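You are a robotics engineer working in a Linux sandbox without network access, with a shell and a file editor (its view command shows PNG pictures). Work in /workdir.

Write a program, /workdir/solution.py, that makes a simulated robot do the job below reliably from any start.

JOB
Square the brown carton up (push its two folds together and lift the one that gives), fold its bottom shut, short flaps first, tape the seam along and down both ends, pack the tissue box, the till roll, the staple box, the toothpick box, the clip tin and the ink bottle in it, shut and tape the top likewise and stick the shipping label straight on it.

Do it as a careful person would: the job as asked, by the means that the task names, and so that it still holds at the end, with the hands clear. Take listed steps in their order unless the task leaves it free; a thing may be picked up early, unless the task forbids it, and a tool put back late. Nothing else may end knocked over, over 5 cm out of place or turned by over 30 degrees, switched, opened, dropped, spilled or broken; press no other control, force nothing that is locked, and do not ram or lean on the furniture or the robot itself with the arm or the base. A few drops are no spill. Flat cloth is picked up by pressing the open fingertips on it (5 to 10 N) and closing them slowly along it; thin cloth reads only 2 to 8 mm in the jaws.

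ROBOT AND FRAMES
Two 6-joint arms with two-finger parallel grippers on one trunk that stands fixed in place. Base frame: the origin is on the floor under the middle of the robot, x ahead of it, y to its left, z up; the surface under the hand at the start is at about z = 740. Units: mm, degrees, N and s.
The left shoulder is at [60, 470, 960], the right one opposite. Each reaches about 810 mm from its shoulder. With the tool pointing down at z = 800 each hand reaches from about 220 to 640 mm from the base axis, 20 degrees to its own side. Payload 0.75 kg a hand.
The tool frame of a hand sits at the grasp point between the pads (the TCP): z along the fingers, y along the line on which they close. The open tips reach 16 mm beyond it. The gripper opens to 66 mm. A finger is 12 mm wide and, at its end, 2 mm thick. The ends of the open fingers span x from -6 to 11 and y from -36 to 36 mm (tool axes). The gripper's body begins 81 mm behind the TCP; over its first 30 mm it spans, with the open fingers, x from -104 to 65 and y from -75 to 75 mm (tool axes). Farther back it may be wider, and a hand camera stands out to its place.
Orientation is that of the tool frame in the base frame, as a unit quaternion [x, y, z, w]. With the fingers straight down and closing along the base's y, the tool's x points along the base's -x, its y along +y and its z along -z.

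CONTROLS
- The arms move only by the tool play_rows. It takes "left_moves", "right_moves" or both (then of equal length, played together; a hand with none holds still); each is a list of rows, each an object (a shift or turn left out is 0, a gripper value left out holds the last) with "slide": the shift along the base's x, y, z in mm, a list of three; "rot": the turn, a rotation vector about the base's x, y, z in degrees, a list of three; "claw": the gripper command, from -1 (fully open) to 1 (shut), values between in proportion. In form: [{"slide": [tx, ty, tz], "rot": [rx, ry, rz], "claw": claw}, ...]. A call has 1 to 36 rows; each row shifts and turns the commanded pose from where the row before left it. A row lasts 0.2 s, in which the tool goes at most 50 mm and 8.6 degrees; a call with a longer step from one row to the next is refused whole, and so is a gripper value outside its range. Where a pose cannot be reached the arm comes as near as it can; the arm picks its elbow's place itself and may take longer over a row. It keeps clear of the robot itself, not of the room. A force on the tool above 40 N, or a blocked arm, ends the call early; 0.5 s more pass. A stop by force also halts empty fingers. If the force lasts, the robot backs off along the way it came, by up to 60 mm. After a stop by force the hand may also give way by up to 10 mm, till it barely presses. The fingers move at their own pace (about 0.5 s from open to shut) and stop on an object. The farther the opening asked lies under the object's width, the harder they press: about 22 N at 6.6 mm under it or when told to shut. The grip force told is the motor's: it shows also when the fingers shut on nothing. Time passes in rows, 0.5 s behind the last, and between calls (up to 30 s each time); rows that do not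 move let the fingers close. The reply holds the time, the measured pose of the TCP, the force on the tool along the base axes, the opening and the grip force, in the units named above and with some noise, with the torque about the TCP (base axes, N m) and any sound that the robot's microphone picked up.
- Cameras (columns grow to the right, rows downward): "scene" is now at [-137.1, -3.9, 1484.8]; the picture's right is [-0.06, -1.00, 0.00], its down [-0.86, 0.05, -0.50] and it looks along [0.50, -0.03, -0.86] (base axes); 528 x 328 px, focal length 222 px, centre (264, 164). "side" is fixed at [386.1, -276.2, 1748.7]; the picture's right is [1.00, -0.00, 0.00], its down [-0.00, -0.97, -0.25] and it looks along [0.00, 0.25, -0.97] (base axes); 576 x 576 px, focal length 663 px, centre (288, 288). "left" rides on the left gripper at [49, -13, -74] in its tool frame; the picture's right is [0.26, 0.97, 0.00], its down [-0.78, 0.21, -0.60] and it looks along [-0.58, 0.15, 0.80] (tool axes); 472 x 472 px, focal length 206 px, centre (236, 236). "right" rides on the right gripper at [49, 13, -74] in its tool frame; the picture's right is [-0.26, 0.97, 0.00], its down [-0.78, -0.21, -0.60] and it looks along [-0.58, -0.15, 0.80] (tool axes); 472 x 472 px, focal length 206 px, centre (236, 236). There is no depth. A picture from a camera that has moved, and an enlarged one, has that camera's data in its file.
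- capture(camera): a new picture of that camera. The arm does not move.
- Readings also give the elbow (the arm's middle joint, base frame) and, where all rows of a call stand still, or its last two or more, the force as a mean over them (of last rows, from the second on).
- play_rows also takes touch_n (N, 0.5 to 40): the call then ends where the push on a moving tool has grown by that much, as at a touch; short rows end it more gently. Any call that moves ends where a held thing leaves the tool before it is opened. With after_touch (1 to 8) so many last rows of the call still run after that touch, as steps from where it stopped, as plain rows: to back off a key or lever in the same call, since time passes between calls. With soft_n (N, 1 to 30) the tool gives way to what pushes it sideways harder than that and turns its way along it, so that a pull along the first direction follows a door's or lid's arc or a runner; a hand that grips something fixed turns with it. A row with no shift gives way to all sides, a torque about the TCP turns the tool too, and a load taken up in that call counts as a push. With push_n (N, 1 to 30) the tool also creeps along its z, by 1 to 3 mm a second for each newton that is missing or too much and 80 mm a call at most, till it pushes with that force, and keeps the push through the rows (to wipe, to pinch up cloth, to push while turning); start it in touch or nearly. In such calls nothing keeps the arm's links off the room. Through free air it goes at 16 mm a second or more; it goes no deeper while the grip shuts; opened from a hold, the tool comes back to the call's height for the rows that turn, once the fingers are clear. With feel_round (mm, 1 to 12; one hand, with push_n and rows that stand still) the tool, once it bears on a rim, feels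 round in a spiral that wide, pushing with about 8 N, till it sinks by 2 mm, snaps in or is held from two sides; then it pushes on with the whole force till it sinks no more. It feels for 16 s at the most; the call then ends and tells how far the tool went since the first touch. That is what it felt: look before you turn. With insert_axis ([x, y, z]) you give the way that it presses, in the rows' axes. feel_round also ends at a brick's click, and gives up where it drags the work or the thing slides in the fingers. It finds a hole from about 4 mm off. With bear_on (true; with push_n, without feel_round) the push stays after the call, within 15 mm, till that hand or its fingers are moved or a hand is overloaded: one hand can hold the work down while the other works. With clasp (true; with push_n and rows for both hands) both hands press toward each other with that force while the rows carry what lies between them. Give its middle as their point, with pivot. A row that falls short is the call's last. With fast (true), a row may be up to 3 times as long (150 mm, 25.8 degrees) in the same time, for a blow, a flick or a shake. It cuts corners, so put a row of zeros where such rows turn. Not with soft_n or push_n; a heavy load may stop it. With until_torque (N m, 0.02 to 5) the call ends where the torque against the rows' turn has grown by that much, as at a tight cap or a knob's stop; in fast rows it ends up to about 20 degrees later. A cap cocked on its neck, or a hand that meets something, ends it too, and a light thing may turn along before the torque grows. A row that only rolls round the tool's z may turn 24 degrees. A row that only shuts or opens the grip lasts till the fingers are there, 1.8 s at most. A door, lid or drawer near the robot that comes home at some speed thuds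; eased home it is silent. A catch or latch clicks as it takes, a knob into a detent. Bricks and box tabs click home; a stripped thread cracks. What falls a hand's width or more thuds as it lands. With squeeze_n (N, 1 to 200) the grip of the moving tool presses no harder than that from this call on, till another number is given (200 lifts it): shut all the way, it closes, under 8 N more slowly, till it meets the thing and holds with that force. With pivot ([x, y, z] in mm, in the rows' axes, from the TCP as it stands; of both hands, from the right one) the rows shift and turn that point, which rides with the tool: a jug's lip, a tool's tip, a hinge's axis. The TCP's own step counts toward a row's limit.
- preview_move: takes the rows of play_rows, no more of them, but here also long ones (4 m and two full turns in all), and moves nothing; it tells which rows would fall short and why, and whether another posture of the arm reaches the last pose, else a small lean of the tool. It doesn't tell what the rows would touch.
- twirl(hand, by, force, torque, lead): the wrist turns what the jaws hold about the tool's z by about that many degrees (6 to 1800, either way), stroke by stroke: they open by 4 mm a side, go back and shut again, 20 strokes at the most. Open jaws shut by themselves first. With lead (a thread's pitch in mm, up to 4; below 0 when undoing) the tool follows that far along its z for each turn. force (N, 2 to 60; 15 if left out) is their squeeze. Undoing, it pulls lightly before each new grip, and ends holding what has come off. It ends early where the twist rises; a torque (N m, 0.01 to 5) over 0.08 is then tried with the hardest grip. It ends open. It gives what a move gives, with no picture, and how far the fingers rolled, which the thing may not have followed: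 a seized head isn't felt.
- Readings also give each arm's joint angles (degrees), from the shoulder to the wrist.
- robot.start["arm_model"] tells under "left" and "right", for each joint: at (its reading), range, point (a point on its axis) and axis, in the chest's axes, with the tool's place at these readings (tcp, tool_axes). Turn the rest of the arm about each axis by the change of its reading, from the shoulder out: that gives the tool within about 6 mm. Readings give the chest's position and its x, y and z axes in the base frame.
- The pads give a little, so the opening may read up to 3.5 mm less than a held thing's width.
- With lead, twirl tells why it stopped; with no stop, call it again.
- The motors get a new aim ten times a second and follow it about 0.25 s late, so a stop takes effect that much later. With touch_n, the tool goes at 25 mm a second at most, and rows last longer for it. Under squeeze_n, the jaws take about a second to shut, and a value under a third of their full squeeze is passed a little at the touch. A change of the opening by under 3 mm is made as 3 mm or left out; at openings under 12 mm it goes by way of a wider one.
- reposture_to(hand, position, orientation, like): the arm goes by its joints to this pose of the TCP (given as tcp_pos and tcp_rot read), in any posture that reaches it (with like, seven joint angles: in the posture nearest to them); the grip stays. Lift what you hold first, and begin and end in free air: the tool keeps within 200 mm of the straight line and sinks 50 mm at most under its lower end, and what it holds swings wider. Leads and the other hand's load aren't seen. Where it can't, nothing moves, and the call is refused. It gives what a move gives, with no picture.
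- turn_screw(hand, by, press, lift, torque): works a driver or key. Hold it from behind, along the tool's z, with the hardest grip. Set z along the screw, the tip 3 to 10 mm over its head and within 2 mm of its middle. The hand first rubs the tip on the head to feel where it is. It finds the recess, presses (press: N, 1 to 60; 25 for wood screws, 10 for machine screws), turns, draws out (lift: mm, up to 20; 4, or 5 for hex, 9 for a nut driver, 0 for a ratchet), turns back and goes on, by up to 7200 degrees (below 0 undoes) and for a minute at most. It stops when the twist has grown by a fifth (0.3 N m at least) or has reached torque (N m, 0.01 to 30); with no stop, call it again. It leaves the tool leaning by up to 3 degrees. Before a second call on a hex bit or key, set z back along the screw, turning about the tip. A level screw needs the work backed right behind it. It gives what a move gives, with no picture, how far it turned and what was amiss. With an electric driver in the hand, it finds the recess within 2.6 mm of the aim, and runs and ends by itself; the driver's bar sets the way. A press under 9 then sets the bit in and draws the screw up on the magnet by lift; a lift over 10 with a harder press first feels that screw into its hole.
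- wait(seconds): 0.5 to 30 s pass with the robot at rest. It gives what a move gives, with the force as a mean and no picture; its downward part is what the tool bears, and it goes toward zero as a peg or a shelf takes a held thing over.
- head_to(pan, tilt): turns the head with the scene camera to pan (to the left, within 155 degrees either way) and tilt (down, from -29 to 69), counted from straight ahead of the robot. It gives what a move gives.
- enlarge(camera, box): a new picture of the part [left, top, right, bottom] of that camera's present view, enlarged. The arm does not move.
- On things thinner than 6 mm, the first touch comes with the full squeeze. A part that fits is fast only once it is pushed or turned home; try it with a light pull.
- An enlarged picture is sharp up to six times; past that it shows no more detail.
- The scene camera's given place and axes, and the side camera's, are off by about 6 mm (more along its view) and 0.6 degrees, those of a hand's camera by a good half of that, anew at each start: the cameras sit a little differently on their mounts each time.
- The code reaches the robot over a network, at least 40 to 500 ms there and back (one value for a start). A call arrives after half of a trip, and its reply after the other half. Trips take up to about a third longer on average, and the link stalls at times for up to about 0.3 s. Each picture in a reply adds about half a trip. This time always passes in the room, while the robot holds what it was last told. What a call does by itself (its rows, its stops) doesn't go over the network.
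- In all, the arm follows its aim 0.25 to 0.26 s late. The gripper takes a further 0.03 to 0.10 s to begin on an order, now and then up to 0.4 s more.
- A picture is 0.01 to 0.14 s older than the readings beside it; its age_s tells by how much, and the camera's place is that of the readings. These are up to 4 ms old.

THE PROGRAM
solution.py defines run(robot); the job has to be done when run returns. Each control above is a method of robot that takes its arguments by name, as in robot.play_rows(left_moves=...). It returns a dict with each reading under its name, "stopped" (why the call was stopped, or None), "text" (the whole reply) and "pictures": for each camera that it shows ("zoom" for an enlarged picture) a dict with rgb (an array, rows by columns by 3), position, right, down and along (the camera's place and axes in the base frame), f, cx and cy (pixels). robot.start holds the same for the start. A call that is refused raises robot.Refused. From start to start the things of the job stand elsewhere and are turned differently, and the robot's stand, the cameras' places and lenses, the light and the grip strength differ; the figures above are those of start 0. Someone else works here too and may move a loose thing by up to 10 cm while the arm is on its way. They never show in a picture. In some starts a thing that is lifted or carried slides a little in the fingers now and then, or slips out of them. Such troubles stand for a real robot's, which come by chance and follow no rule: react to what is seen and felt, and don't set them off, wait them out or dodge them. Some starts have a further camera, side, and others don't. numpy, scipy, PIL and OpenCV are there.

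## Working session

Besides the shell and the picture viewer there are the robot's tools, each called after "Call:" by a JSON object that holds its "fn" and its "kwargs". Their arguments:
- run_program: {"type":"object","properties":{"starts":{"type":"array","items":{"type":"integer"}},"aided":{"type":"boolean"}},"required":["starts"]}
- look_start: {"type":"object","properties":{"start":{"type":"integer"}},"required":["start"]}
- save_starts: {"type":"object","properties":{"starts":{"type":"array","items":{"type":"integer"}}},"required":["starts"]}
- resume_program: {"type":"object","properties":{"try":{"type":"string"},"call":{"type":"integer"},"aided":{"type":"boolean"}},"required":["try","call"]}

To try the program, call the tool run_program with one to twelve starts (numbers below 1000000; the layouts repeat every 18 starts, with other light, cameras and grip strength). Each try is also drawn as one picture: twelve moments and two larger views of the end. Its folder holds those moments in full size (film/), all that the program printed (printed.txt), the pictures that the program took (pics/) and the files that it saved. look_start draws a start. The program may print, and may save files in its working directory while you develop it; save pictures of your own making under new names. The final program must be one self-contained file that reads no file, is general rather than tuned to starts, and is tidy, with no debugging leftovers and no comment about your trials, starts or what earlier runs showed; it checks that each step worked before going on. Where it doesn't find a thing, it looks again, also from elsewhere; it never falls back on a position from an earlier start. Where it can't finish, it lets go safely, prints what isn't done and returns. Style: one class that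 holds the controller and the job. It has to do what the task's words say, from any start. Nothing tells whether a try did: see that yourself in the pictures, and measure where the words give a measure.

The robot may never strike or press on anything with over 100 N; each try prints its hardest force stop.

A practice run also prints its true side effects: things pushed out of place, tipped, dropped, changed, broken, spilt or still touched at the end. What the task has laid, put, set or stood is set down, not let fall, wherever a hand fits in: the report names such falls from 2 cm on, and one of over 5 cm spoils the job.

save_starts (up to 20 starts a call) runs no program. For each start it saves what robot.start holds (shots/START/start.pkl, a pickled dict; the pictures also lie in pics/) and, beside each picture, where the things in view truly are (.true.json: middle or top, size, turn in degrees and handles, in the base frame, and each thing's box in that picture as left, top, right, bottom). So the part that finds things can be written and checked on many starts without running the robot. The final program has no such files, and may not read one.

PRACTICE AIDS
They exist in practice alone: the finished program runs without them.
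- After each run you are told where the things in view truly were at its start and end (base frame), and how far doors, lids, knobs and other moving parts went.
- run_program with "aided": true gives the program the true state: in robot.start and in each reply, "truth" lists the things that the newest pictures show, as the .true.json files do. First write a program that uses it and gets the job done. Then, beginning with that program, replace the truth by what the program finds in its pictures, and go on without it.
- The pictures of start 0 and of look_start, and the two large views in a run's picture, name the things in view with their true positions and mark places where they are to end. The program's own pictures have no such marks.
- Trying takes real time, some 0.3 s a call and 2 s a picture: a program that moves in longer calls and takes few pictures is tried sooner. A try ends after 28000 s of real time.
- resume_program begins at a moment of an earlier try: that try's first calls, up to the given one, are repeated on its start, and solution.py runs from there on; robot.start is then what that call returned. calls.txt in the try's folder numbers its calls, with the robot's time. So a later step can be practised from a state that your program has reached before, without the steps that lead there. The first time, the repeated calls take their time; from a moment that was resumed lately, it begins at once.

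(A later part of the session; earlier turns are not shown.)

Call:
{"fn": "run_program", "kwargs": {"starts": [540,541,542,543,544,545,546,547,548]}}

```text
start 540: the program ran to its end; ended at 1494 s after 802 calls; force stops 0; side effects: none; picture: runs/162_start540/film.png
truly, at the start (base frame, mm): tissue box middle [375.0, 215.0, 768.0], turned 78.0 degrees; brown carton inside top [376.0, -68.0, 823.0], turned -102.0 degrees; till roll middle [528.0, 184.0, 776.0], turned -12.0 degrees; staple box middle [355.0, 120.0, 761.0], turned 78.0 degrees; toothpick box middle [508.0, 89.0, 763.0], turned 78.0 degrees; clip tin middle [432.0, 104.0, 762.0], turned -12.0 degrees; ink bottle middle [451.0, 199.0, 779.0], turned -12.0 degrees; shipping label middle [474.0, 312.0, 823.0], turned -12.0 degrees; brown carton left bottom flap middle [340.0, -34.0, 748.0], turned to 0.0 degrees (shut 90.0, open 0.0); brown carton front bottom flap middle [331.0, -58.0, 742.0], turned to 0.0 degrees (shut 90.0, open 0.0); brown carton left wall middle [425.0, -52.0, 748.0], turned to 2.0 degrees (shut 90.0, open 0.0); brown carton back bottom flap middle [297.0, -214.0, 751.0], turned to 0.0 degrees (shut 90.0, open 0.0); brown carton back wall middle [386.0, -233.0, 751.0], turned to 178.0 degrees (shut 90.0, open 0.0); brown carton left top flap middle [511.0, -71.0, 748.0], turned to 0.0 degrees (shut 90.0, open 0.0); brown carton front top flap middle [509.0, -96.0, 742.0], turned to 0.0 degrees (shut 90.0, open 0.0); brown carton back top flap middle [476.0, -252.0, 751.0], turned to 0.0 degrees (shut 90.0, open 0.0)
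truly, at the end (base frame, mm): brown carton middle [453.0, -203.0, 792.0], turned -89.0 degrees; tissue box middle [398.0, -259.0, 767.0], turned 138.0 degrees; till roll middle [410.0, -146.0, 776.0], turned 153.0 degrees; staple box middle [341.0, -159.0, 760.0], turned 133.0 degrees; toothpick box middle [344.0, -161.0, 788.0], turned 134.0 degrees; clip tin middle [398.0, -257.0, 801.0], turned -116.0 degrees; ink bottle middle [322.0, -212.0, 775.0], turned -64.0 degrees; shipping label middle [327.0, -185.0, 845.0], turned -179.0 degrees; red tape gun middle [368.0, -463.0, 777.0], turned 5.0 degrees; tape gun board middle [383.0, -467.0, 744.0], turned -85.0 degrees; brown carton right top flap middle [371.0, -274.0, 839.0], turned to 90.0 degrees (shut 90.0, open 0.0); brown carton right wall middle [373.0, -315.0, 792.0], turned to 87.9 degrees (shut 90.0, open 0.0); label feeder middle [479.0, 337.0, 785.0], turned -12.0 degrees; brown carton back top flap middle [330.0, -211.0, 843.0], turned to 90.3 degrees (shut 90.0, open 0.0); brown carton front top flap middle [412.0, -204.0, 843.0], turned to 90.2 degrees (shut 90.0, open 0.0); brown carton back wall middle [289.0, -212.0, 792.0], turned to 92.1 degrees (shut 90.0, open 0.0)
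truly, parts that move: brown carton left bottom flap turns from 90 (shut) to 0 (open) degrees: 0 at the start, 0 to 98.3 on the way, 89.7 at the end; brown carton front bottom flap turns from 90 (shut) to 0 (open) degrees: 0 at the start, -2.2 to 90.3 on the way, 90 at the end; brown carton left wall turns from 90 (shut) to 0 (open) degrees: 2 at the start, 2 to 135 on the way, 87.9 at the end; brown carton back bottom flap turns from 90 (shut) to 0 (open) degrees: 0 at the start, -6.5 to 90.3 on the way, 90 at the end; brown carton back wall turns from 90 (shut) to 0 (open) degrees: 178 at the start, 45 to 178 on the way, 92.1 at the end; brown carton left top flap turns from 90 (shut) to 0 (open) degrees: 0 at the start, -0.9 to 97.8 on the way, 90 at the end; brown carton front top flap turns from 90 (shut) to 0 (open) degrees: 0 at the start, -5.7 to 90.3 on the way, 90.2 at the end; brown carton back top flap turns from 90 (shut) to 0 (open) degrees: 0 at the start, 0 to 90.3 on the way, 90.3 at the end
The carton is packed, taped and labelled.

start 541: the program ran to its end; ended at 1334 s after 840 calls; force stops 0; side effects: none; picture: runs/162_start541/film.png
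truly, at the start (base frame, mm): tissue box middle [415.0, 258.0, 768.0], turned 2.0 degrees; brown carton inside top [443.0, -63.0, 823.0], turned -111.0 degrees; till roll middle [421.0, 102.0, 776.0], turned -88.0 degrees; staple box middle [319.0, 254.0, 761.0], turned 2.0 degrees; toothpick box middle [325.0, 98.0, 763.0], turned 2.0 degrees; clip tin middle [322.0, 176.0, 762.0], turned -88.0 degrees; ink bottle middle [418.0, 180.0, 779.0], turned -88.0 degrees; shipping label middle [533.0, 184.0, 823.0], turned -88.0 degrees; brown carton back bottom flap middle [341.0, -195.0, 751.0], turned to 0.0 degrees (shut 90.0, open 0.0); brown carton back wall middle [426.0, -228.0, 751.0], turned to 178.0 degrees (shut 90.0, open 0.0); brown carton front bottom flap middle [400.0, -46.0, 742.0], turned to 0.0 degrees (shut 90.0, open 0.0); brown carton left bottom flap middle [413.0, -24.0, 748.0], turned to 0.0 degrees (shut 90.0, open 0.0); goods board middle [453.0, 181.0, 744.0], turned -88.0 degrees; brown carton left wall middle [494.0, -56.0, 748.0], turned to 2.0 degrees (shut 90.0, open 0.0); label feeder middle [559.0, 185.0, 785.0], turned -88.0 degrees; brown carton back top flap middle [511.0, -262.0, 751.0], turned to 0.0 degrees (shut 90.0, open 0.0)
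truly, at the end (base frame, mm): brown carton middle [440.0, -207.0, 792.0], turned -92.0 degrees; tissue box middle [383.0, -257.0, 767.0], turned -46.0 degrees; till roll middle [398.0, -148.0, 776.0], turned -108.0 degrees; staple box middle [337.0, -160.0, 760.0], turned 131.0 degrees; toothpick box middle [336.0, -156.0, 788.0], turned 132.0 degrees; clip tin middle [381.0, -256.0, 801.0], turned 6.0 degrees; ink bottle middle [315.0, -209.0, 775.0], turned -122.0 degrees; shipping label middle [321.0, -189.0, 845.0], turned 177.0 degrees; brown carton right top flap middle [354.0, -273.0, 839.0], turned to 90.0 degrees (shut 90.0, open 0.0); red tape gun middle [499.0, -477.0, 777.0], turned 3.0 degrees; brown carton right wall middle [354.0, -314.0, 792.0], turned to 87.9 degrees (shut 90.0, open 0.0); tape gun board middle [514.0, -484.0, 744.0], turned -88.0 degrees; brown carton back top flap middle [317.0, -208.0, 843.0], turned to 90.3 degrees (shut 90.0, open 0.0); brown carton front top flap middle [399.0, -206.0, 843.0], turned to 90.2 degrees (shut 90.0, open 0.0); brown carton back wall middle [276.0, -207.0, 792.0], turned to 92.1 degrees (shut 90.0, open 0.0)
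truly, parts that move: brown carton back bottom flap turns from 90 (shut) to 0 (open) degrees: 0 at the start, -7 to 90.3 on the way, 90 at the end; brown carton back wall turns from 90 (shut) to 0 (open) degrees: 178 at the start, 45 to 178 on the way, 92.1 at the end; brown carton front bottom flap turns from 90 (shut) to 0 (open) degrees: 0 at the start, -0.7 to 90.3 on the way, 90 at the end; brown carton left bottom flap turns from 90 (shut) to 0 (open) degrees: 0 at the start, -0.1 to 98 on the way, 89.7 at the end; brown carton left wall turns from 90 (shut) to 0 (open) degrees: 2 at the start, 2 to 135 on the way, 87.9 at the end; brown carton back top flap turns from 90 (shut) to 0 (open) degrees: 0 at the start, -1.1 to 90.3 on the way, 90.3 at the end; brown carton right bottom flap turns from 90 (shut) to 0 (open) degrees: -0 at the start, -0 to 100.5 on the way, 89.7 at the end; brown carton left top flap turns from 90 (shut) to 0 (open) degrees: 0 at the start, -3.5 to 97.5 on the way, 90 at the end
The carton is packed, taped and labelled.

start 542: the program ran to its end; ended at 1240 s after 790 calls; force stops 0; side effects: none; picture: runs/162_start542/film.png
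truly, at the start (base frame, mm): brown carton middle [441.0, -155.0, 742.0], turned -102.0 degrees; tissue box middle [403.0, 194.0, 768.0], turned 1.0 degrees; brown carton inside top [397.0, -146.0, 823.0], turned -102.0 degrees; till roll middle [406.0, 38.0, 776.0], turned -89.0 degrees; staple box middle [306.0, 192.0, 761.0], turned 1.0 degrees; toothpick box middle [309.0, 36.0, 763.0], turned 1.0 degrees; clip tin middle [308.0, 114.0, 762.0], turned -89.0 degrees; ink bottle middle [405.0, 116.0, 779.0], turned -89.0 degrees; shipping label middle [520.0, 118.0, 823.0], turned -89.0 degrees; goods board middle [440.0, 116.0, 744.0], turned -89.0 degrees; label feeder middle [546.0, 118.0, 785.0], turned -89.0 degrees; brown carton left bottom flap middle [361.0, -112.0, 748.0], turned to 0.0 degrees (shut 90.0, open 0.0); brown carton front bottom flap middle [351.0, -136.0, 742.0], turned to 0.0 degrees (shut 90.0, open 0.0); brown carton left wall middle [446.0, -131.0, 748.0], turned to 2.0 degrees (shut 90.0, open 0.0); brown carton back bottom flap middle [317.0, -292.0, 751.0], turned to 0.0 degrees (shut 90.0, open 0.0); brown carton back wall middle [406.0, -312.0, 751.0], turned to 178.0 degrees (shut 90.0, open 0.0)
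truly, at the end (base frame, mm): brown carton middle [443.0, -204.0, 792.0], turned -90.0 degrees; tissue box middle [388.0, -261.0, 767.0], turned -43.0 degrees; till roll middle [403.0, -144.0, 776.0], turned -125.0 degrees; staple box middle [331.0, -157.0, 760.0], turned -47.0 degrees; toothpick box middle [332.0, -156.0, 788.0], turned 133.0 degrees; clip tin middle [390.0, -260.0, 801.0], turned 169.0 degrees; ink bottle middle [314.0, -215.0, 775.0], turned 19.0 degrees; shipping label middle [321.0, -189.0, 845.0], turned -178.0 degrees; red tape gun middle [416.0, -550.0, 777.0], turned 2.0 degrees; tape gun board middle [425.0, -551.0, 744.0], turned -88.0 degrees; brown carton right top flap middle [360.0, -273.0, 839.0], turned to 90.0 degrees (shut 90.0, open 0.0); brown carton right wall middle [362.0, -314.0, 792.0], turned to 88.0 degrees (shut 90.0, open 0.0); brown carton back top flap middle [320.0, -210.0, 843.0], turned to 90.3 degrees (shut 90.0, open 0.0); brown carton front top flap middle [402.0, -204.0, 843.0], turned to 90.1 degrees (shut 90.0, open 0.0); brown carton back wall middle [279.0, -211.0, 792.0], turned to 92.0 degrees (shut 90.0, open 0.0)
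truly, parts that move: brown carton left bottom flap turns from 90 (shut) to 0 (open) degrees: 0 at the start, -0.2 to 94.9 on the way, 89.7 at the end; brown carton front bottom flap turns from 90 (shut) to 0 (open) degrees: 0 at the start, -1.5 to 90.3 on the way, 90 at the end; brown carton left wall turns from 90 (shut) to 0 (open) degrees: 2 at the start, 2 to 135 on the way, 88 at the end; brown carton back bottom flap turns from 90 (shut) to 0 (open) degrees: 0 at the start, -7.2 to 90.3 on the way, 90 at the end; brown carton back wall turns from 90 (shut) to 0 (open) degrees: 178 at the start, 45 to 178 on the way, 92 at the end; brown carton back top flap turns from 90 (shut) to 0 (open) degrees: 0 at the start, 0 to 90.3 on the way, 90.3 at the end; brown carton right bottom flap turns from 90 (shut) to 0 (open) degrees: -0 at the start, -0 to 103 on the way, 89.8 at the end; brown carton left top flap turns from 90 (shut) to 0 (open) degrees: 0 at the start, -3.8 to 98.4 on the way, 90 at the end
The carton is packed, taped and labelled.

start 543: the program ran to its end; ended at 1439 s after 901 calls; force stops 0; side effects: none; picture: runs/162_start543/film.png
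truly, at the start (base frame, mm): brown carton middle [462.0, -32.0, 742.0], turned -90.0 degrees; tissue box middle [451.0, 301.0, 768.0], turned -5.0 degrees; brown carton inside top [417.0, -31.0, 823.0], turned -90.0 degrees; till roll middle [438.0, 145.0, 776.0], turned -95.0 degrees; staple box middle [354.0, 308.0, 761.0], turned -5.0 degrees; toothpick box middle [341.0, 153.0, 763.0], turned -5.0 degrees; clip tin middle [348.0, 231.0, 762.0], turned -95.0 degrees; ink bottle middle [444.0, 223.0, 779.0], turned -95.0 degrees; shipping label middle [559.0, 213.0, 823.0], turned -95.0 degrees; brown carton left bottom flap middle [374.0, -6.0, 748.0], turned to 0.0 degrees (shut 90.0, open 0.0); brown carton front bottom flap middle [370.0, -31.0, 742.0], turned to 0.0 degrees (shut 90.0, open 0.0); goods board middle [479.0, 220.0, 744.0], turned -95.0 degrees; brown carton back bottom flap middle [370.0, -191.0, 751.0], turned to 0.0 degrees (shut 90.0, open 0.0); brown carton left wall middle [462.0, -6.0, 748.0], turned to 2.0 degrees (shut 90.0, open 0.0); label feeder middle [585.0, 211.0, 785.0], turned -95.0 degrees; brown carton back wall middle [462.0, -191.0, 751.0], turned to 178.0 degrees (shut 90.0, open 0.0)
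truly, at the end (base frame, mm): brown carton middle [442.0, -151.0, 792.0], turned -86.0 degrees; tissue box middle [390.0, -205.0, 767.0], turned -39.0 degrees; till roll middle [397.0, -91.0, 776.0], turned 109.0 degrees; staple box middle [333.0, -110.0, 760.0], turned 137.0 degrees; toothpick box middle [327.0, -105.0, 788.0], turned 138.0 degrees; clip tin middle [391.0, -207.0, 801.0], turned 105.0 degrees; ink bottle middle [313.0, -163.0, 775.0], turned -105.0 degrees; shipping label middle [318.0, -131.0, 845.0], turned -176.0 degrees; red tape gun middle [486.0, -369.0, 777.0], turned -2.0 degrees; brown carton right wall middle [367.0, -263.0, 792.0], turned to 89.6 degrees (shut 90.0, open 0.0); brown carton right top flap middle [365.0, -223.0, 839.0], turned to 90.0 degrees (shut 90.0, open 0.0); tape gun board middle [500.0, -378.0, 744.0], turned -92.0 degrees; brown carton back top flap middle [319.0, -160.0, 843.0], turned to 90.3 degrees (shut 90.0, open 0.0); brown carton front top flap middle [401.0, -153.0, 843.0], turned to 90.2 degrees (shut 90.0, open 0.0)
truly, parts that move: brown carton left bottom flap turns from 90 (shut) to 0 (open) degrees: 0 at the start, -0.5 to 99.4 on the way, 89.7 at the end; brown carton front bottom flap turns from 90 (shut) to 0 (open) degrees: 0 at the start, -1.4 to 90.3 on the way, 90 at the end; brown carton back bottom flap turns from 90 (shut) to 0 (open) degrees: 0 at the start, -6.9 to 90.3 on the way, 90 at the end; brown carton left wall turns from 90 (shut) to 0 (open) degrees: 2 at the start, 2 to 135 on the way, 89.6 at the end; brown carton back wall turns from 90 (shut) to 0 (open) degrees: 178 at the start, 45 to 178 on the way, 90.4 at the end; brown carton left top flap turns from 90 (shut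) to 0 (open) degrees: 0 at the start, -0.7 to 99.2 on the way, 90 at the end; brown carton front top flap turns from 90 (shut) to 0 (open) degrees: 0 at the start, -6.7 to 90.3 on the way, 90.2 at the end; brown carton right bottom flap turns from 90 (shut) to 0 (open) degrees: -0 at the start, -0 to 106.5 on the way, 89.8 at the end
The carton is packed, taped and labelled.

start 544: the program ran to its end; ended at 1357 s after 850 calls; force stops 0; side effects: none; picture: runs/162_start544/film.png
truly, at the start (base frame, mm): tissue box middle [396.0, 194.0, 768.0], turned 96.0 degrees; brown carton inside top [474.0, -75.0, 823.0], turned -77.0 degrees; till roll middle [551.0, 209.0, 776.0], turned 6.0 degrees; staple box middle [406.0, 97.0, 761.0], turned 96.0 degrees; toothpick box middle [561.0, 113.0, 763.0], turned 96.0 degrees; clip tin middle [483.0, 105.0, 762.0], turned 6.0 degrees; ink bottle middle [474.0, 201.0, 779.0], turned 6.0 degrees; shipping label middle [462.0, 316.0, 823.0], turned 6.0 degrees; goods board middle [470.0, 236.0, 744.0], turned 6.0 degrees; label feeder middle [459.0, 341.0, 785.0], turned 6.0 degrees; brown carton left bottom flap middle [426.0, -60.0, 748.0], turned to 0.0 degrees (shut 90.0, open 0.0); brown carton front bottom flap middle [428.0, -85.0, 742.0], turned to 0.0 degrees (shut 90.0, open 0.0); brown carton left wall middle [512.0, -41.0, 748.0], turned to 2.0 degrees (shut 90.0, open 0.0); brown carton back bottom flap middle [463.0, -241.0, 751.0], turned to 0.0 degrees (shut 90.0, open 0.0); brown carton left top flap middle [597.0, -22.0, 748.0], turned to 0.0 degrees (shut 90.0, open 0.0)
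truly, at the end (base frame, mm): brown carton middle [513.0, -200.0, 792.0], turned -87.0 degrees; tissue box middle [465.0, -260.0, 767.0], turned -40.0 degrees; till roll middle [467.0, -146.0, 776.0], turned -69.0 degrees; staple box middle [403.0, -164.0, 760.0], turned 136.0 degrees; toothpick box middle [404.0, -160.0, 788.0], turned -44.0 degrees; clip tin middle [459.0, -258.0, 801.0], turned -56.0 degrees; ink bottle middle [384.0, -217.0, 775.0], turned -25.0 degrees; shipping label middle [388.0, -178.0, 845.0], turned -177.0 degrees; brown carton right top flap middle [434.0, -274.0, 839.0], turned to 90.0 degrees (shut 90.0, open 0.0); label feeder middle [459.0, 341.0, 785.0], turned 6.0 degrees; brown carton right wall middle [437.0, -315.0, 792.0], turned to 88.0 degrees (shut 90.0, open 0.0); brown carton back top flap middle [390.0, -213.0, 843.0], turned to 90.3 degrees (shut 90.0, open 0.0); red tape gun middle [576.0, -452.0, 777.0], turned 4.0 degrees; tape gun board middle [586.0, -453.0, 744.0], turned -86.0 degrees; brown carton back wall middle [350.0, -215.0, 792.0], turned to 92.0 degrees (shut 90.0, open 0.0); brown carton front top flap middle [472.0, -203.0, 843.0], turned to 90.2 degrees (shut 90.0, open 0.0)
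truly, parts that move: brown carton left bottom flap turns from 90 (shut) to 0 (open) degrees: 0 at the start, 0 to 98.5 on the way, 89.7 at the end; brown carton front bottom flap turns from 90 (shut) to 0 (open) degrees: 0 at the start, -1.5 to 90.3 on the way, 90 at the end; brown carton left wall turns from 90 (shut) to 0 (open) degrees: 2 at the start, 2 to 135 on the way, 88 at the end; brown carton back bottom flap turns from 90 (shut) to 0 (open) degrees: 0 at the start, -9 to 90.3 on the way, 90 at the end; brown carton left top flap turns from 90 (shut) to 0 (open) degrees: 0 at the start, -2.1 to 97.6 on the way, 90 at the end; brown carton right bottom flap turns from 90 (shut) to 0 (open) degrees: -0 at the start, -0 to 99.9 on the way, 89.8 at the end; brown carton front top flap turns from 90 (shut) to 0 (open) degrees: 0 at the start, -8.5 to 90.3 on the way, 90.2 at the end; brown carton back wall turns from 90 (shut) to 0 (open) degrees: 178 at the start, 45 to 178 on the way, 92 at the end
The carton is packed, taped and labelled.

start 545: the program ran to its end; ended at 1364 s after 868 calls; force stops 0; side effects: none; picture: runs/162_start545/film.png
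truly, at the start (base frame, mm): tissue box middle [482.0, 43.0, 768.0], turned -178.0 degrees; brown carton inside top [445.0, -181.0, 823.0], turned -91.0 degrees; till roll middle [477.0, 199.0, 776.0], turned 92.0 degrees; staple box middle [579.0, 46.0, 761.0], turned -178.0 degrees; toothpick box middle [574.0, 202.0, 763.0], turned -178.0 degrees; clip tin middle [576.0, 124.0, 762.0], turned 92.0 degrees; ink bottle middle [479.0, 121.0, 779.0], turned 92.0 degrees; shipping label middle [365.0, 117.0, 823.0], turned 92.0 degrees; label feeder middle [339.0, 116.0, 785.0], turned 92.0 degrees; brown carton left bottom flap middle [402.0, -156.0, 748.0], turned to 0.0 degrees (shut 90.0, open 0.0); brown carton front bottom flap middle [398.0, -181.0, 742.0], turned to 0.0 degrees (shut 90.0, open 0.0); brown carton left wall middle [489.0, -156.0, 748.0], turned to 2.0 degrees (shut 90.0, open 0.0); goods board middle [445.0, 119.0, 744.0], turned 92.0 degrees; brown carton back bottom flap middle [396.0, -341.0, 751.0], turned to 0.0 degrees (shut 90.0, open 0.0); brown carton back wall middle [488.0, -341.0, 751.0], turned to 178.0 degrees (shut 90.0, open 0.0); brown carton left top flap middle [577.0, -157.0, 748.0], turned to 0.0 degrees (shut 90.0, open 0.0)
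truly, at the end (base frame, mm): brown carton middle [439.0, -212.0, 792.0], turned -91.0 degrees; tissue box middle [387.0, -270.0, 767.0], turned -44.0 degrees; brown carton inside top [357.0, -210.0, 748.0], turned -91.0 degrees; till roll middle [399.0, -155.0, 776.0], turned 114.0 degrees; staple box middle [332.0, -165.0, 760.0], turned 131.0 degrees; toothpick box middle [330.0, -162.0, 788.0], turned 131.0 degrees; clip tin middle [382.0, -267.0, 801.0], turned -50.0 degrees; ink bottle middle [310.0, -218.0, 775.0], turned -142.0 degrees; shipping label middle [315.0, -177.0, 845.0], turned 178.0 degrees; red tape gun middle [406.0, -596.0, 777.0], turned 5.0 degrees; tape gun board middle [423.0, -598.0, 744.0], turned -86.0 degrees; brown carton right top flap middle [354.0, -279.0, 839.0], turned to 90.0 degrees (shut 90.0, open 0.0); brown carton right wall middle [355.0, -320.0, 792.0], turned to 88.0 degrees (shut 90.0, open 0.0); brown carton back top flap middle [316.0, -215.0, 843.0], turned to 90.3 degrees (shut 90.0, open 0.0); brown carton front top flap middle [398.0, -211.0, 843.0], turned to 90.2 degrees (shut 90.0, open 0.0); brown carton back wall middle [275.0, -214.0, 792.0], turned to 92.0 degrees (shut 90.0, open 0.0)
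truly, parts that move: brown carton left bottom flap turns from 90 (shut) to 0 (open) degrees: 0 at the start, -0.2 to 97.9 on the way, 89.7 at the end; brown carton front bottom flap turns from 90 (shut) to 0 (open) degrees: 0 at the start, -1.5 to 90.3 on the way, 90 at the end; brown carton left wall turns from 90 (shut) to 0 (open) degrees: 2 at the start, 2 to 135 on the way, 88 at the end; brown carton back bottom flap turns from 90 (shut) to 0 (open) degrees: 0 at the start, -8.4 to 90.3 on the way, 90 at the end; brown carton back wall turns from 90 (shut) to 0 (open) degrees: 178 at the start, 45 to 178 on the way, 92 at the end; brown carton left top flap turns from 90 (shut) to 0 (open) degrees: 0 at the start, -1.9 to 97 on the way, 90 at the end; brown carton back top flap turns from 90 (shut) to 0 (open) degrees: 0 at the start, -0.5 to 90.3 on the way, 90.3 at the end; brown carton right bottom flap turns from 90 (shut) to 0 (open) degrees: -0 at the start, -0 to 102.3 on the way, 89.8 at the end
The carton is packed, taped and labelled.

start 546: the program ran to its end; ended at 1306 s after 805 calls; force stops 0; side effects: none; picture: runs/162_start546/film.png
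truly, at the start (base frame, mm): brown carton middle [451.0, -121.0, 742.0], turned -82.0 degrees; tissue box middle [427.0, 229.0, 768.0], turned 2.0 degrees; brown carton inside top [407.0, -127.0, 823.0], turned -82.0 degrees; till roll middle [433.0, 73.0, 776.0], turned -88.0 degrees; staple box middle [330.0, 225.0, 761.0], turned 2.0 degrees; toothpick box middle [336.0, 69.0, 763.0], turned 2.0 degrees; clip tin middle [333.0, 147.0, 762.0], turned -88.0 degrees; ink bottle middle [430.0, 151.0, 779.0], turned -88.0 degrees; shipping label middle [545.0, 155.0, 823.0], turned -88.0 degrees; goods board middle [465.0, 152.0, 744.0], turned -88.0 degrees; label feeder middle [571.0, 156.0, 785.0], turned -88.0 degrees; brown carton left bottom flap middle [361.0, -108.0, 748.0], turned to 0.0 degrees (shut 90.0, open 0.0); brown carton front bottom flap middle [361.0, -133.0, 742.0], turned to 0.0 degrees (shut 90.0, open 0.0); brown carton left wall middle [448.0, -96.0, 748.0], turned to 2.0 degrees (shut 90.0, open 0.0); brown carton back bottom flap middle [383.0, -292.0, 751.0], turned to 0.0 degrees (shut 90.0, open 0.0); brown carton left top flap middle [535.0, -84.0, 748.0], turned to 0.0 degrees (shut 90.0, open 0.0)
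truly, at the end (base frame, mm): brown carton middle [456.0, -198.0, 792.0], turned -88.0 degrees; tissue box middle [403.0, -256.0, 767.0], turned -42.0 degrees; brown carton inside top [374.0, -200.0, 748.0], turned -88.0 degrees; till roll middle [411.0, -141.0, 776.0], turned -105.0 degrees; staple box middle [345.0, -155.0, 760.0], turned -46.0 degrees; toothpick box middle [346.0, -153.0, 788.0], turned 135.0 degrees; clip tin middle [401.0, -253.0, 801.0], turned 164.0 degrees; ink bottle middle [328.0, -211.0, 775.0], turned -39.0 degrees; shipping label middle [333.0, -179.0, 845.0], turned -178.0 degrees; red tape gun middle [424.0, -490.0, 777.0], turned -2.0 degrees; tape gun board middle [438.0, -489.0, 744.0], turned -91.0 degrees; brown carton right top flap middle [375.0, -269.0, 839.0], turned to 90.0 degrees (shut 90.0, open 0.0); brown carton right wall middle [377.0, -309.0, 792.0], turned to 88.0 degrees (shut 90.0, open 0.0); brown carton back top flap middle [333.0, -206.0, 843.0], turned to 90.3 degrees (shut 90.0, open 0.0); brown carton front top flap middle [415.0, -199.0, 843.0], turned to 90.2 degrees (shut 90.0, open 0.0); brown carton back wall middle [293.0, -208.0, 792.0], turned to 92.0 degrees (shut 90.0, open 0.0)
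truly, parts that move: brown carton left bottom flap turns from 90 (shut) to 0 (open) degrees: 0 at the start, 0 to 99.9 on the way, 89.7 at the end; brown carton front bottom flap turns from 90 (shut) to 0 (open) degrees: 0 at the start, -1.5 to 90.3 on the way, 90 at the end; brown carton left wall turns from 90 (shut) to 0 (open) degrees: 2 at the start, 2 to 135 on the way, 88 at the end; brown carton back bottom flap turns from 90 (shut) to 0 (open) degrees: 0 at the start, -7.5 to 90.3 on the way, 90 at the end; brown carton left top flap turns from 90 (shut) to 0 (open) degrees: 0 at the start, -1.5 to 100.2 on the way, 90 at the end; brown carton back wall turns from 90 (shut) to 0 (open) degrees: 178 at the start, 45 to 178 on the way, 92 at the end; brown carton right bottom flap turns from 90 (shut) to 0 (open) degrees: -0 at the start, -0.1 to 101.5 on the way, 89.8 at the end; brown carton front top flap turns from 90 (shut) to 0 (open) degrees: 0 at the start, -6.4 to 90.3 on the way, 90.2 at the end
The carton is packed, taped and labelled.

start 547: the program ran to its end; ended at 1564 s after 873 calls; force stops 0; side effects: none; picture: runs/162_start547/film.png
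truly, at the start (base frame, mm): tissue box middle [421.0, 195.0, 768.0], turned 68.0 degrees; brown carton inside top [458.0, -129.0, 823.0], turned -98.0 degrees; till roll middle [565.0, 136.0, 776.0], turned -22.0 degrees; staple box middle [384.0, 105.0, 761.0], turned 68.0 degrees; toothpick box middle [529.0, 47.0, 763.0], turned 68.0 degrees; clip tin middle [456.0, 76.0, 762.0], turned -22.0 degrees; ink bottle middle [493.0, 166.0, 779.0], turned -22.0 degrees; shipping label middle [536.0, 272.0, 823.0], turned -22.0 degrees; brown carton left bottom flap middle [419.0, -99.0, 748.0], turned to 0.0 degrees (shut 90.0, open 0.0); brown carton front bottom flap middle [412.0, -123.0, 742.0], turned to 0.0 degrees (shut 90.0, open 0.0); brown carton back bottom flap middle [390.0, -281.0, 751.0], turned to 0.0 degrees (shut 90.0, open 0.0); brown carton left wall middle [506.0, -111.0, 748.0], turned to 2.0 degrees (shut 90.0, open 0.0); brown carton back wall middle [481.0, -294.0, 751.0], turned to 178.0 degrees (shut 90.0, open 0.0); goods board middle [506.0, 198.0, 744.0], turned -22.0 degrees; label feeder middle [546.0, 296.0, 785.0], turned -22.0 degrees; brown carton left top flap middle [593.0, -122.0, 748.0], turned to 0.0 degrees (shut 90.0, open 0.0)
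truly, at the end (base frame, mm): brown carton middle [452.0, -208.0, 792.0], turned -91.0 degrees; tissue box middle [395.0, -261.0, 767.0], turned 136.0 degrees; till roll middle [414.0, -143.0, 776.0], turned -119.0 degrees; staple box middle [344.0, -161.0, 760.0], turned 132.0 degrees; toothpick box middle [347.0, -162.0, 788.0], turned 132.0 degrees; clip tin middle [397.0, -263.0, 801.0], turned -124.0 degrees; ink bottle middle [323.0, -215.0, 775.0], turned 45.0 degrees; shipping label middle [328.0, -187.0, 845.0], turned 179.0 degrees; red tape gun middle [453.0, -510.0, 777.0], turned -10.0 degrees; brown carton right top flap middle [368.0, -276.0, 839.0], turned to 90.0 degrees (shut 90.0, open 0.0); brown carton right wall middle [369.0, -316.0, 792.0], turned to 87.8 degrees (shut 90.0, open 0.0); tape gun board middle [467.0, -518.0, 744.0], turned -100.0 degrees; brown carton back top flap middle [329.0, -212.0, 843.0], turned to 90.3 degrees (shut 90.0, open 0.0); brown carton front top flap middle [411.0, -207.0, 843.0], turned to 90.1 degrees (shut 90.0, open 0.0); brown carton back wall middle [288.0, -211.0, 792.0], turned to 92.2 degrees (shut 90.0, open 0.0); label feeder middle [546.0, 296.0, 785.0], turned -22.0 degrees
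truly, parts that move: brown carton left bottom flap turns from 90 (shut) to 0 (open) degrees: 0 at the start, -0.1 to 100.6 on the way, 89.7 at the end; brown carton front bottom flap turns from 90 (shut) to 0 (open) degrees: 0 at the start, -1.5 to 90.3 on the way, 90 at the end; brown carton back bottom flap turns from 90 (shut) to 0 (open) degrees: 0 at the start, -7.2 to 90.3 on the way, 90 at the end; brown carton left wall turns from 90 (shut) to 0 (open) degrees: 2 at the start, 2 to 135 on the way, 87.8 at the end; brown carton back wall turns from 90 (shut) to 0 (open) degrees: 178 at the start, 45 to 178 on the way, 92.2 at the end; brown carton left top flap turns from 90 (shut) to 0 (open) degrees: 0 at the start, -0.9 to 95.9 on the way, 90 at the end; brown carton right bottom flap turns from 90 (shut) to 0 (open) degrees: -0 at the start, -0 to 102.5 on the way, 89.7 at the end; brown carton front top flap turns from 90 (shut) to 0 (open) degrees: 0 at the start, -3.8 to 90.3 on the way, 90.1 at the end
The carton is packed, taped and labelled.

start 548: the program ran to its end; ended at 1422 s after 884 calls; force stops 0; side effects: none; picture: runs/162_start548/film.png
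truly, at the start (base frame, mm): tissue box middle [524.0, 239.0, 768.0], turned -23.0 degrees; brown carton inside top [447.0, -123.0, 823.0], turned -94.0 degrees; till roll middle [465.0, 95.0, 776.0], turned -113.0 degrees; staple box middle [435.0, 276.0, 761.0], turned -23.0 degrees; toothpick box middle [375.0, 132.0, 763.0], turned -23.0 degrees; clip tin middle [405.0, 204.0, 762.0], turned -113.0 degrees; ink bottle middle [495.0, 167.0, 779.0], turned -113.0 degrees; shipping label middle [601.0, 123.0, 823.0], turned -113.0 degrees; brown carton left bottom flap middle [406.0, -95.0, 748.0], turned to 0.0 degrees (shut 90.0, open 0.0); brown carton front bottom flap middle [400.0, -120.0, 742.0], turned to 0.0 degrees (shut 90.0, open 0.0); brown carton back bottom flap middle [390.0, -279.0, 751.0], turned to 0.0 degrees (shut 90.0, open 0.0); brown carton left wall middle [493.0, -100.0, 748.0], turned to 2.0 degrees (shut 90.0, open 0.0); goods board middle [527.0, 154.0, 744.0], turned -113.0 degrees; brown carton back wall middle [481.0, -285.0, 751.0], turned to 178.0 degrees (shut 90.0, open 0.0); label feeder middle [625.0, 113.0, 785.0], turned -113.0 degrees; brown carton left top flap middle [580.0, -106.0, 748.0], turned to 0.0 degrees (shut 90.0, open 0.0)
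truly, at the end (base frame, mm): brown carton middle [461.0, -196.0, 792.0], turned -84.0 degrees; tissue box middle [413.0, -256.0, 767.0], turned -37.0 degrees; brown carton inside top [380.0, -204.0, 748.0], turned -84.0 degrees; till roll middle [416.0, -139.0, 776.0], turned 75.0 degrees; staple box middle [348.0, -159.0, 760.0], turned 139.0 degrees; toothpick box middle [347.0, -161.0, 788.0], turned 139.0 degrees; clip tin middle [412.0, -255.0, 801.0], turned -11.0 degrees; ink bottle middle [331.0, -218.0, 775.0], turned -40.0 degrees; shipping label middle [338.0, -181.0, 845.0], turned -175.0 degrees; red tape gun middle [405.0, -492.0, 777.0], turned -6.0 degrees; tape gun board middle [420.0, -496.0, 744.0], turned -97.0 degrees; brown carton right top flap middle [386.0, -270.0, 839.0], turned to 90.0 degrees (shut 90.0, open 0.0); brown carton right wall middle [390.0, -311.0, 792.0], turned to 89.6 degrees (shut 90.0, open 0.0); brown carton back top flap middle [339.0, -209.0, 843.0], turned to 90.2 degrees (shut 90.0, open 0.0); brown carton front top flap middle [420.0, -200.0, 843.0], turned to 90.2 degrees (shut 90.0, open 0.0); brown carton back wall middle [298.0, -213.0, 792.0], turned to 90.4 degrees (shut 90.0, open 0.0)
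truly, parts that move: brown carton left bottom flap turns from 90 (shut) to 0 (open) degrees: 0 at the start, 0 to 99.8 on the way, 89.7 at the end; brown carton front bottom flap turns from 90 (shut) to 0 (open) degrees: 0 at the start, -1.9 to 90.3 on the way, 90 at the end; brown carton back bottom flap turns from 90 (shut) to 0 (open) degrees: 0 at the start, -6.5 to 90.3 on the way, 90 at the end; brown carton left wall turns from 90 (shut) to 0 (open) degrees: 2 at the start, 2 to 135 on the way, 89.6 at the end; brown carton back wall turns from 90 (shut) to 0 (open) degrees: 178 at the start, 45 to 178 on the way, 90.4 at the end; brown carton left top flap turns from 90 (shut) to 0 (open) degrees: 0 at the start, -3.5 to 96.7 on the way, 90 at the end; brown carton right bottom flap turns from 90 (shut) to 0 (open) degrees: -0 at the start, -0.1 to 105 on the way, 89.8 at the end; brown carton front top flap turns from 90 (shut) to 0 (open) degrees: 0 at the start, -7.2 to 90.3 on the way, 90.2 at the end
The carton is packed, taped and labelled.
```

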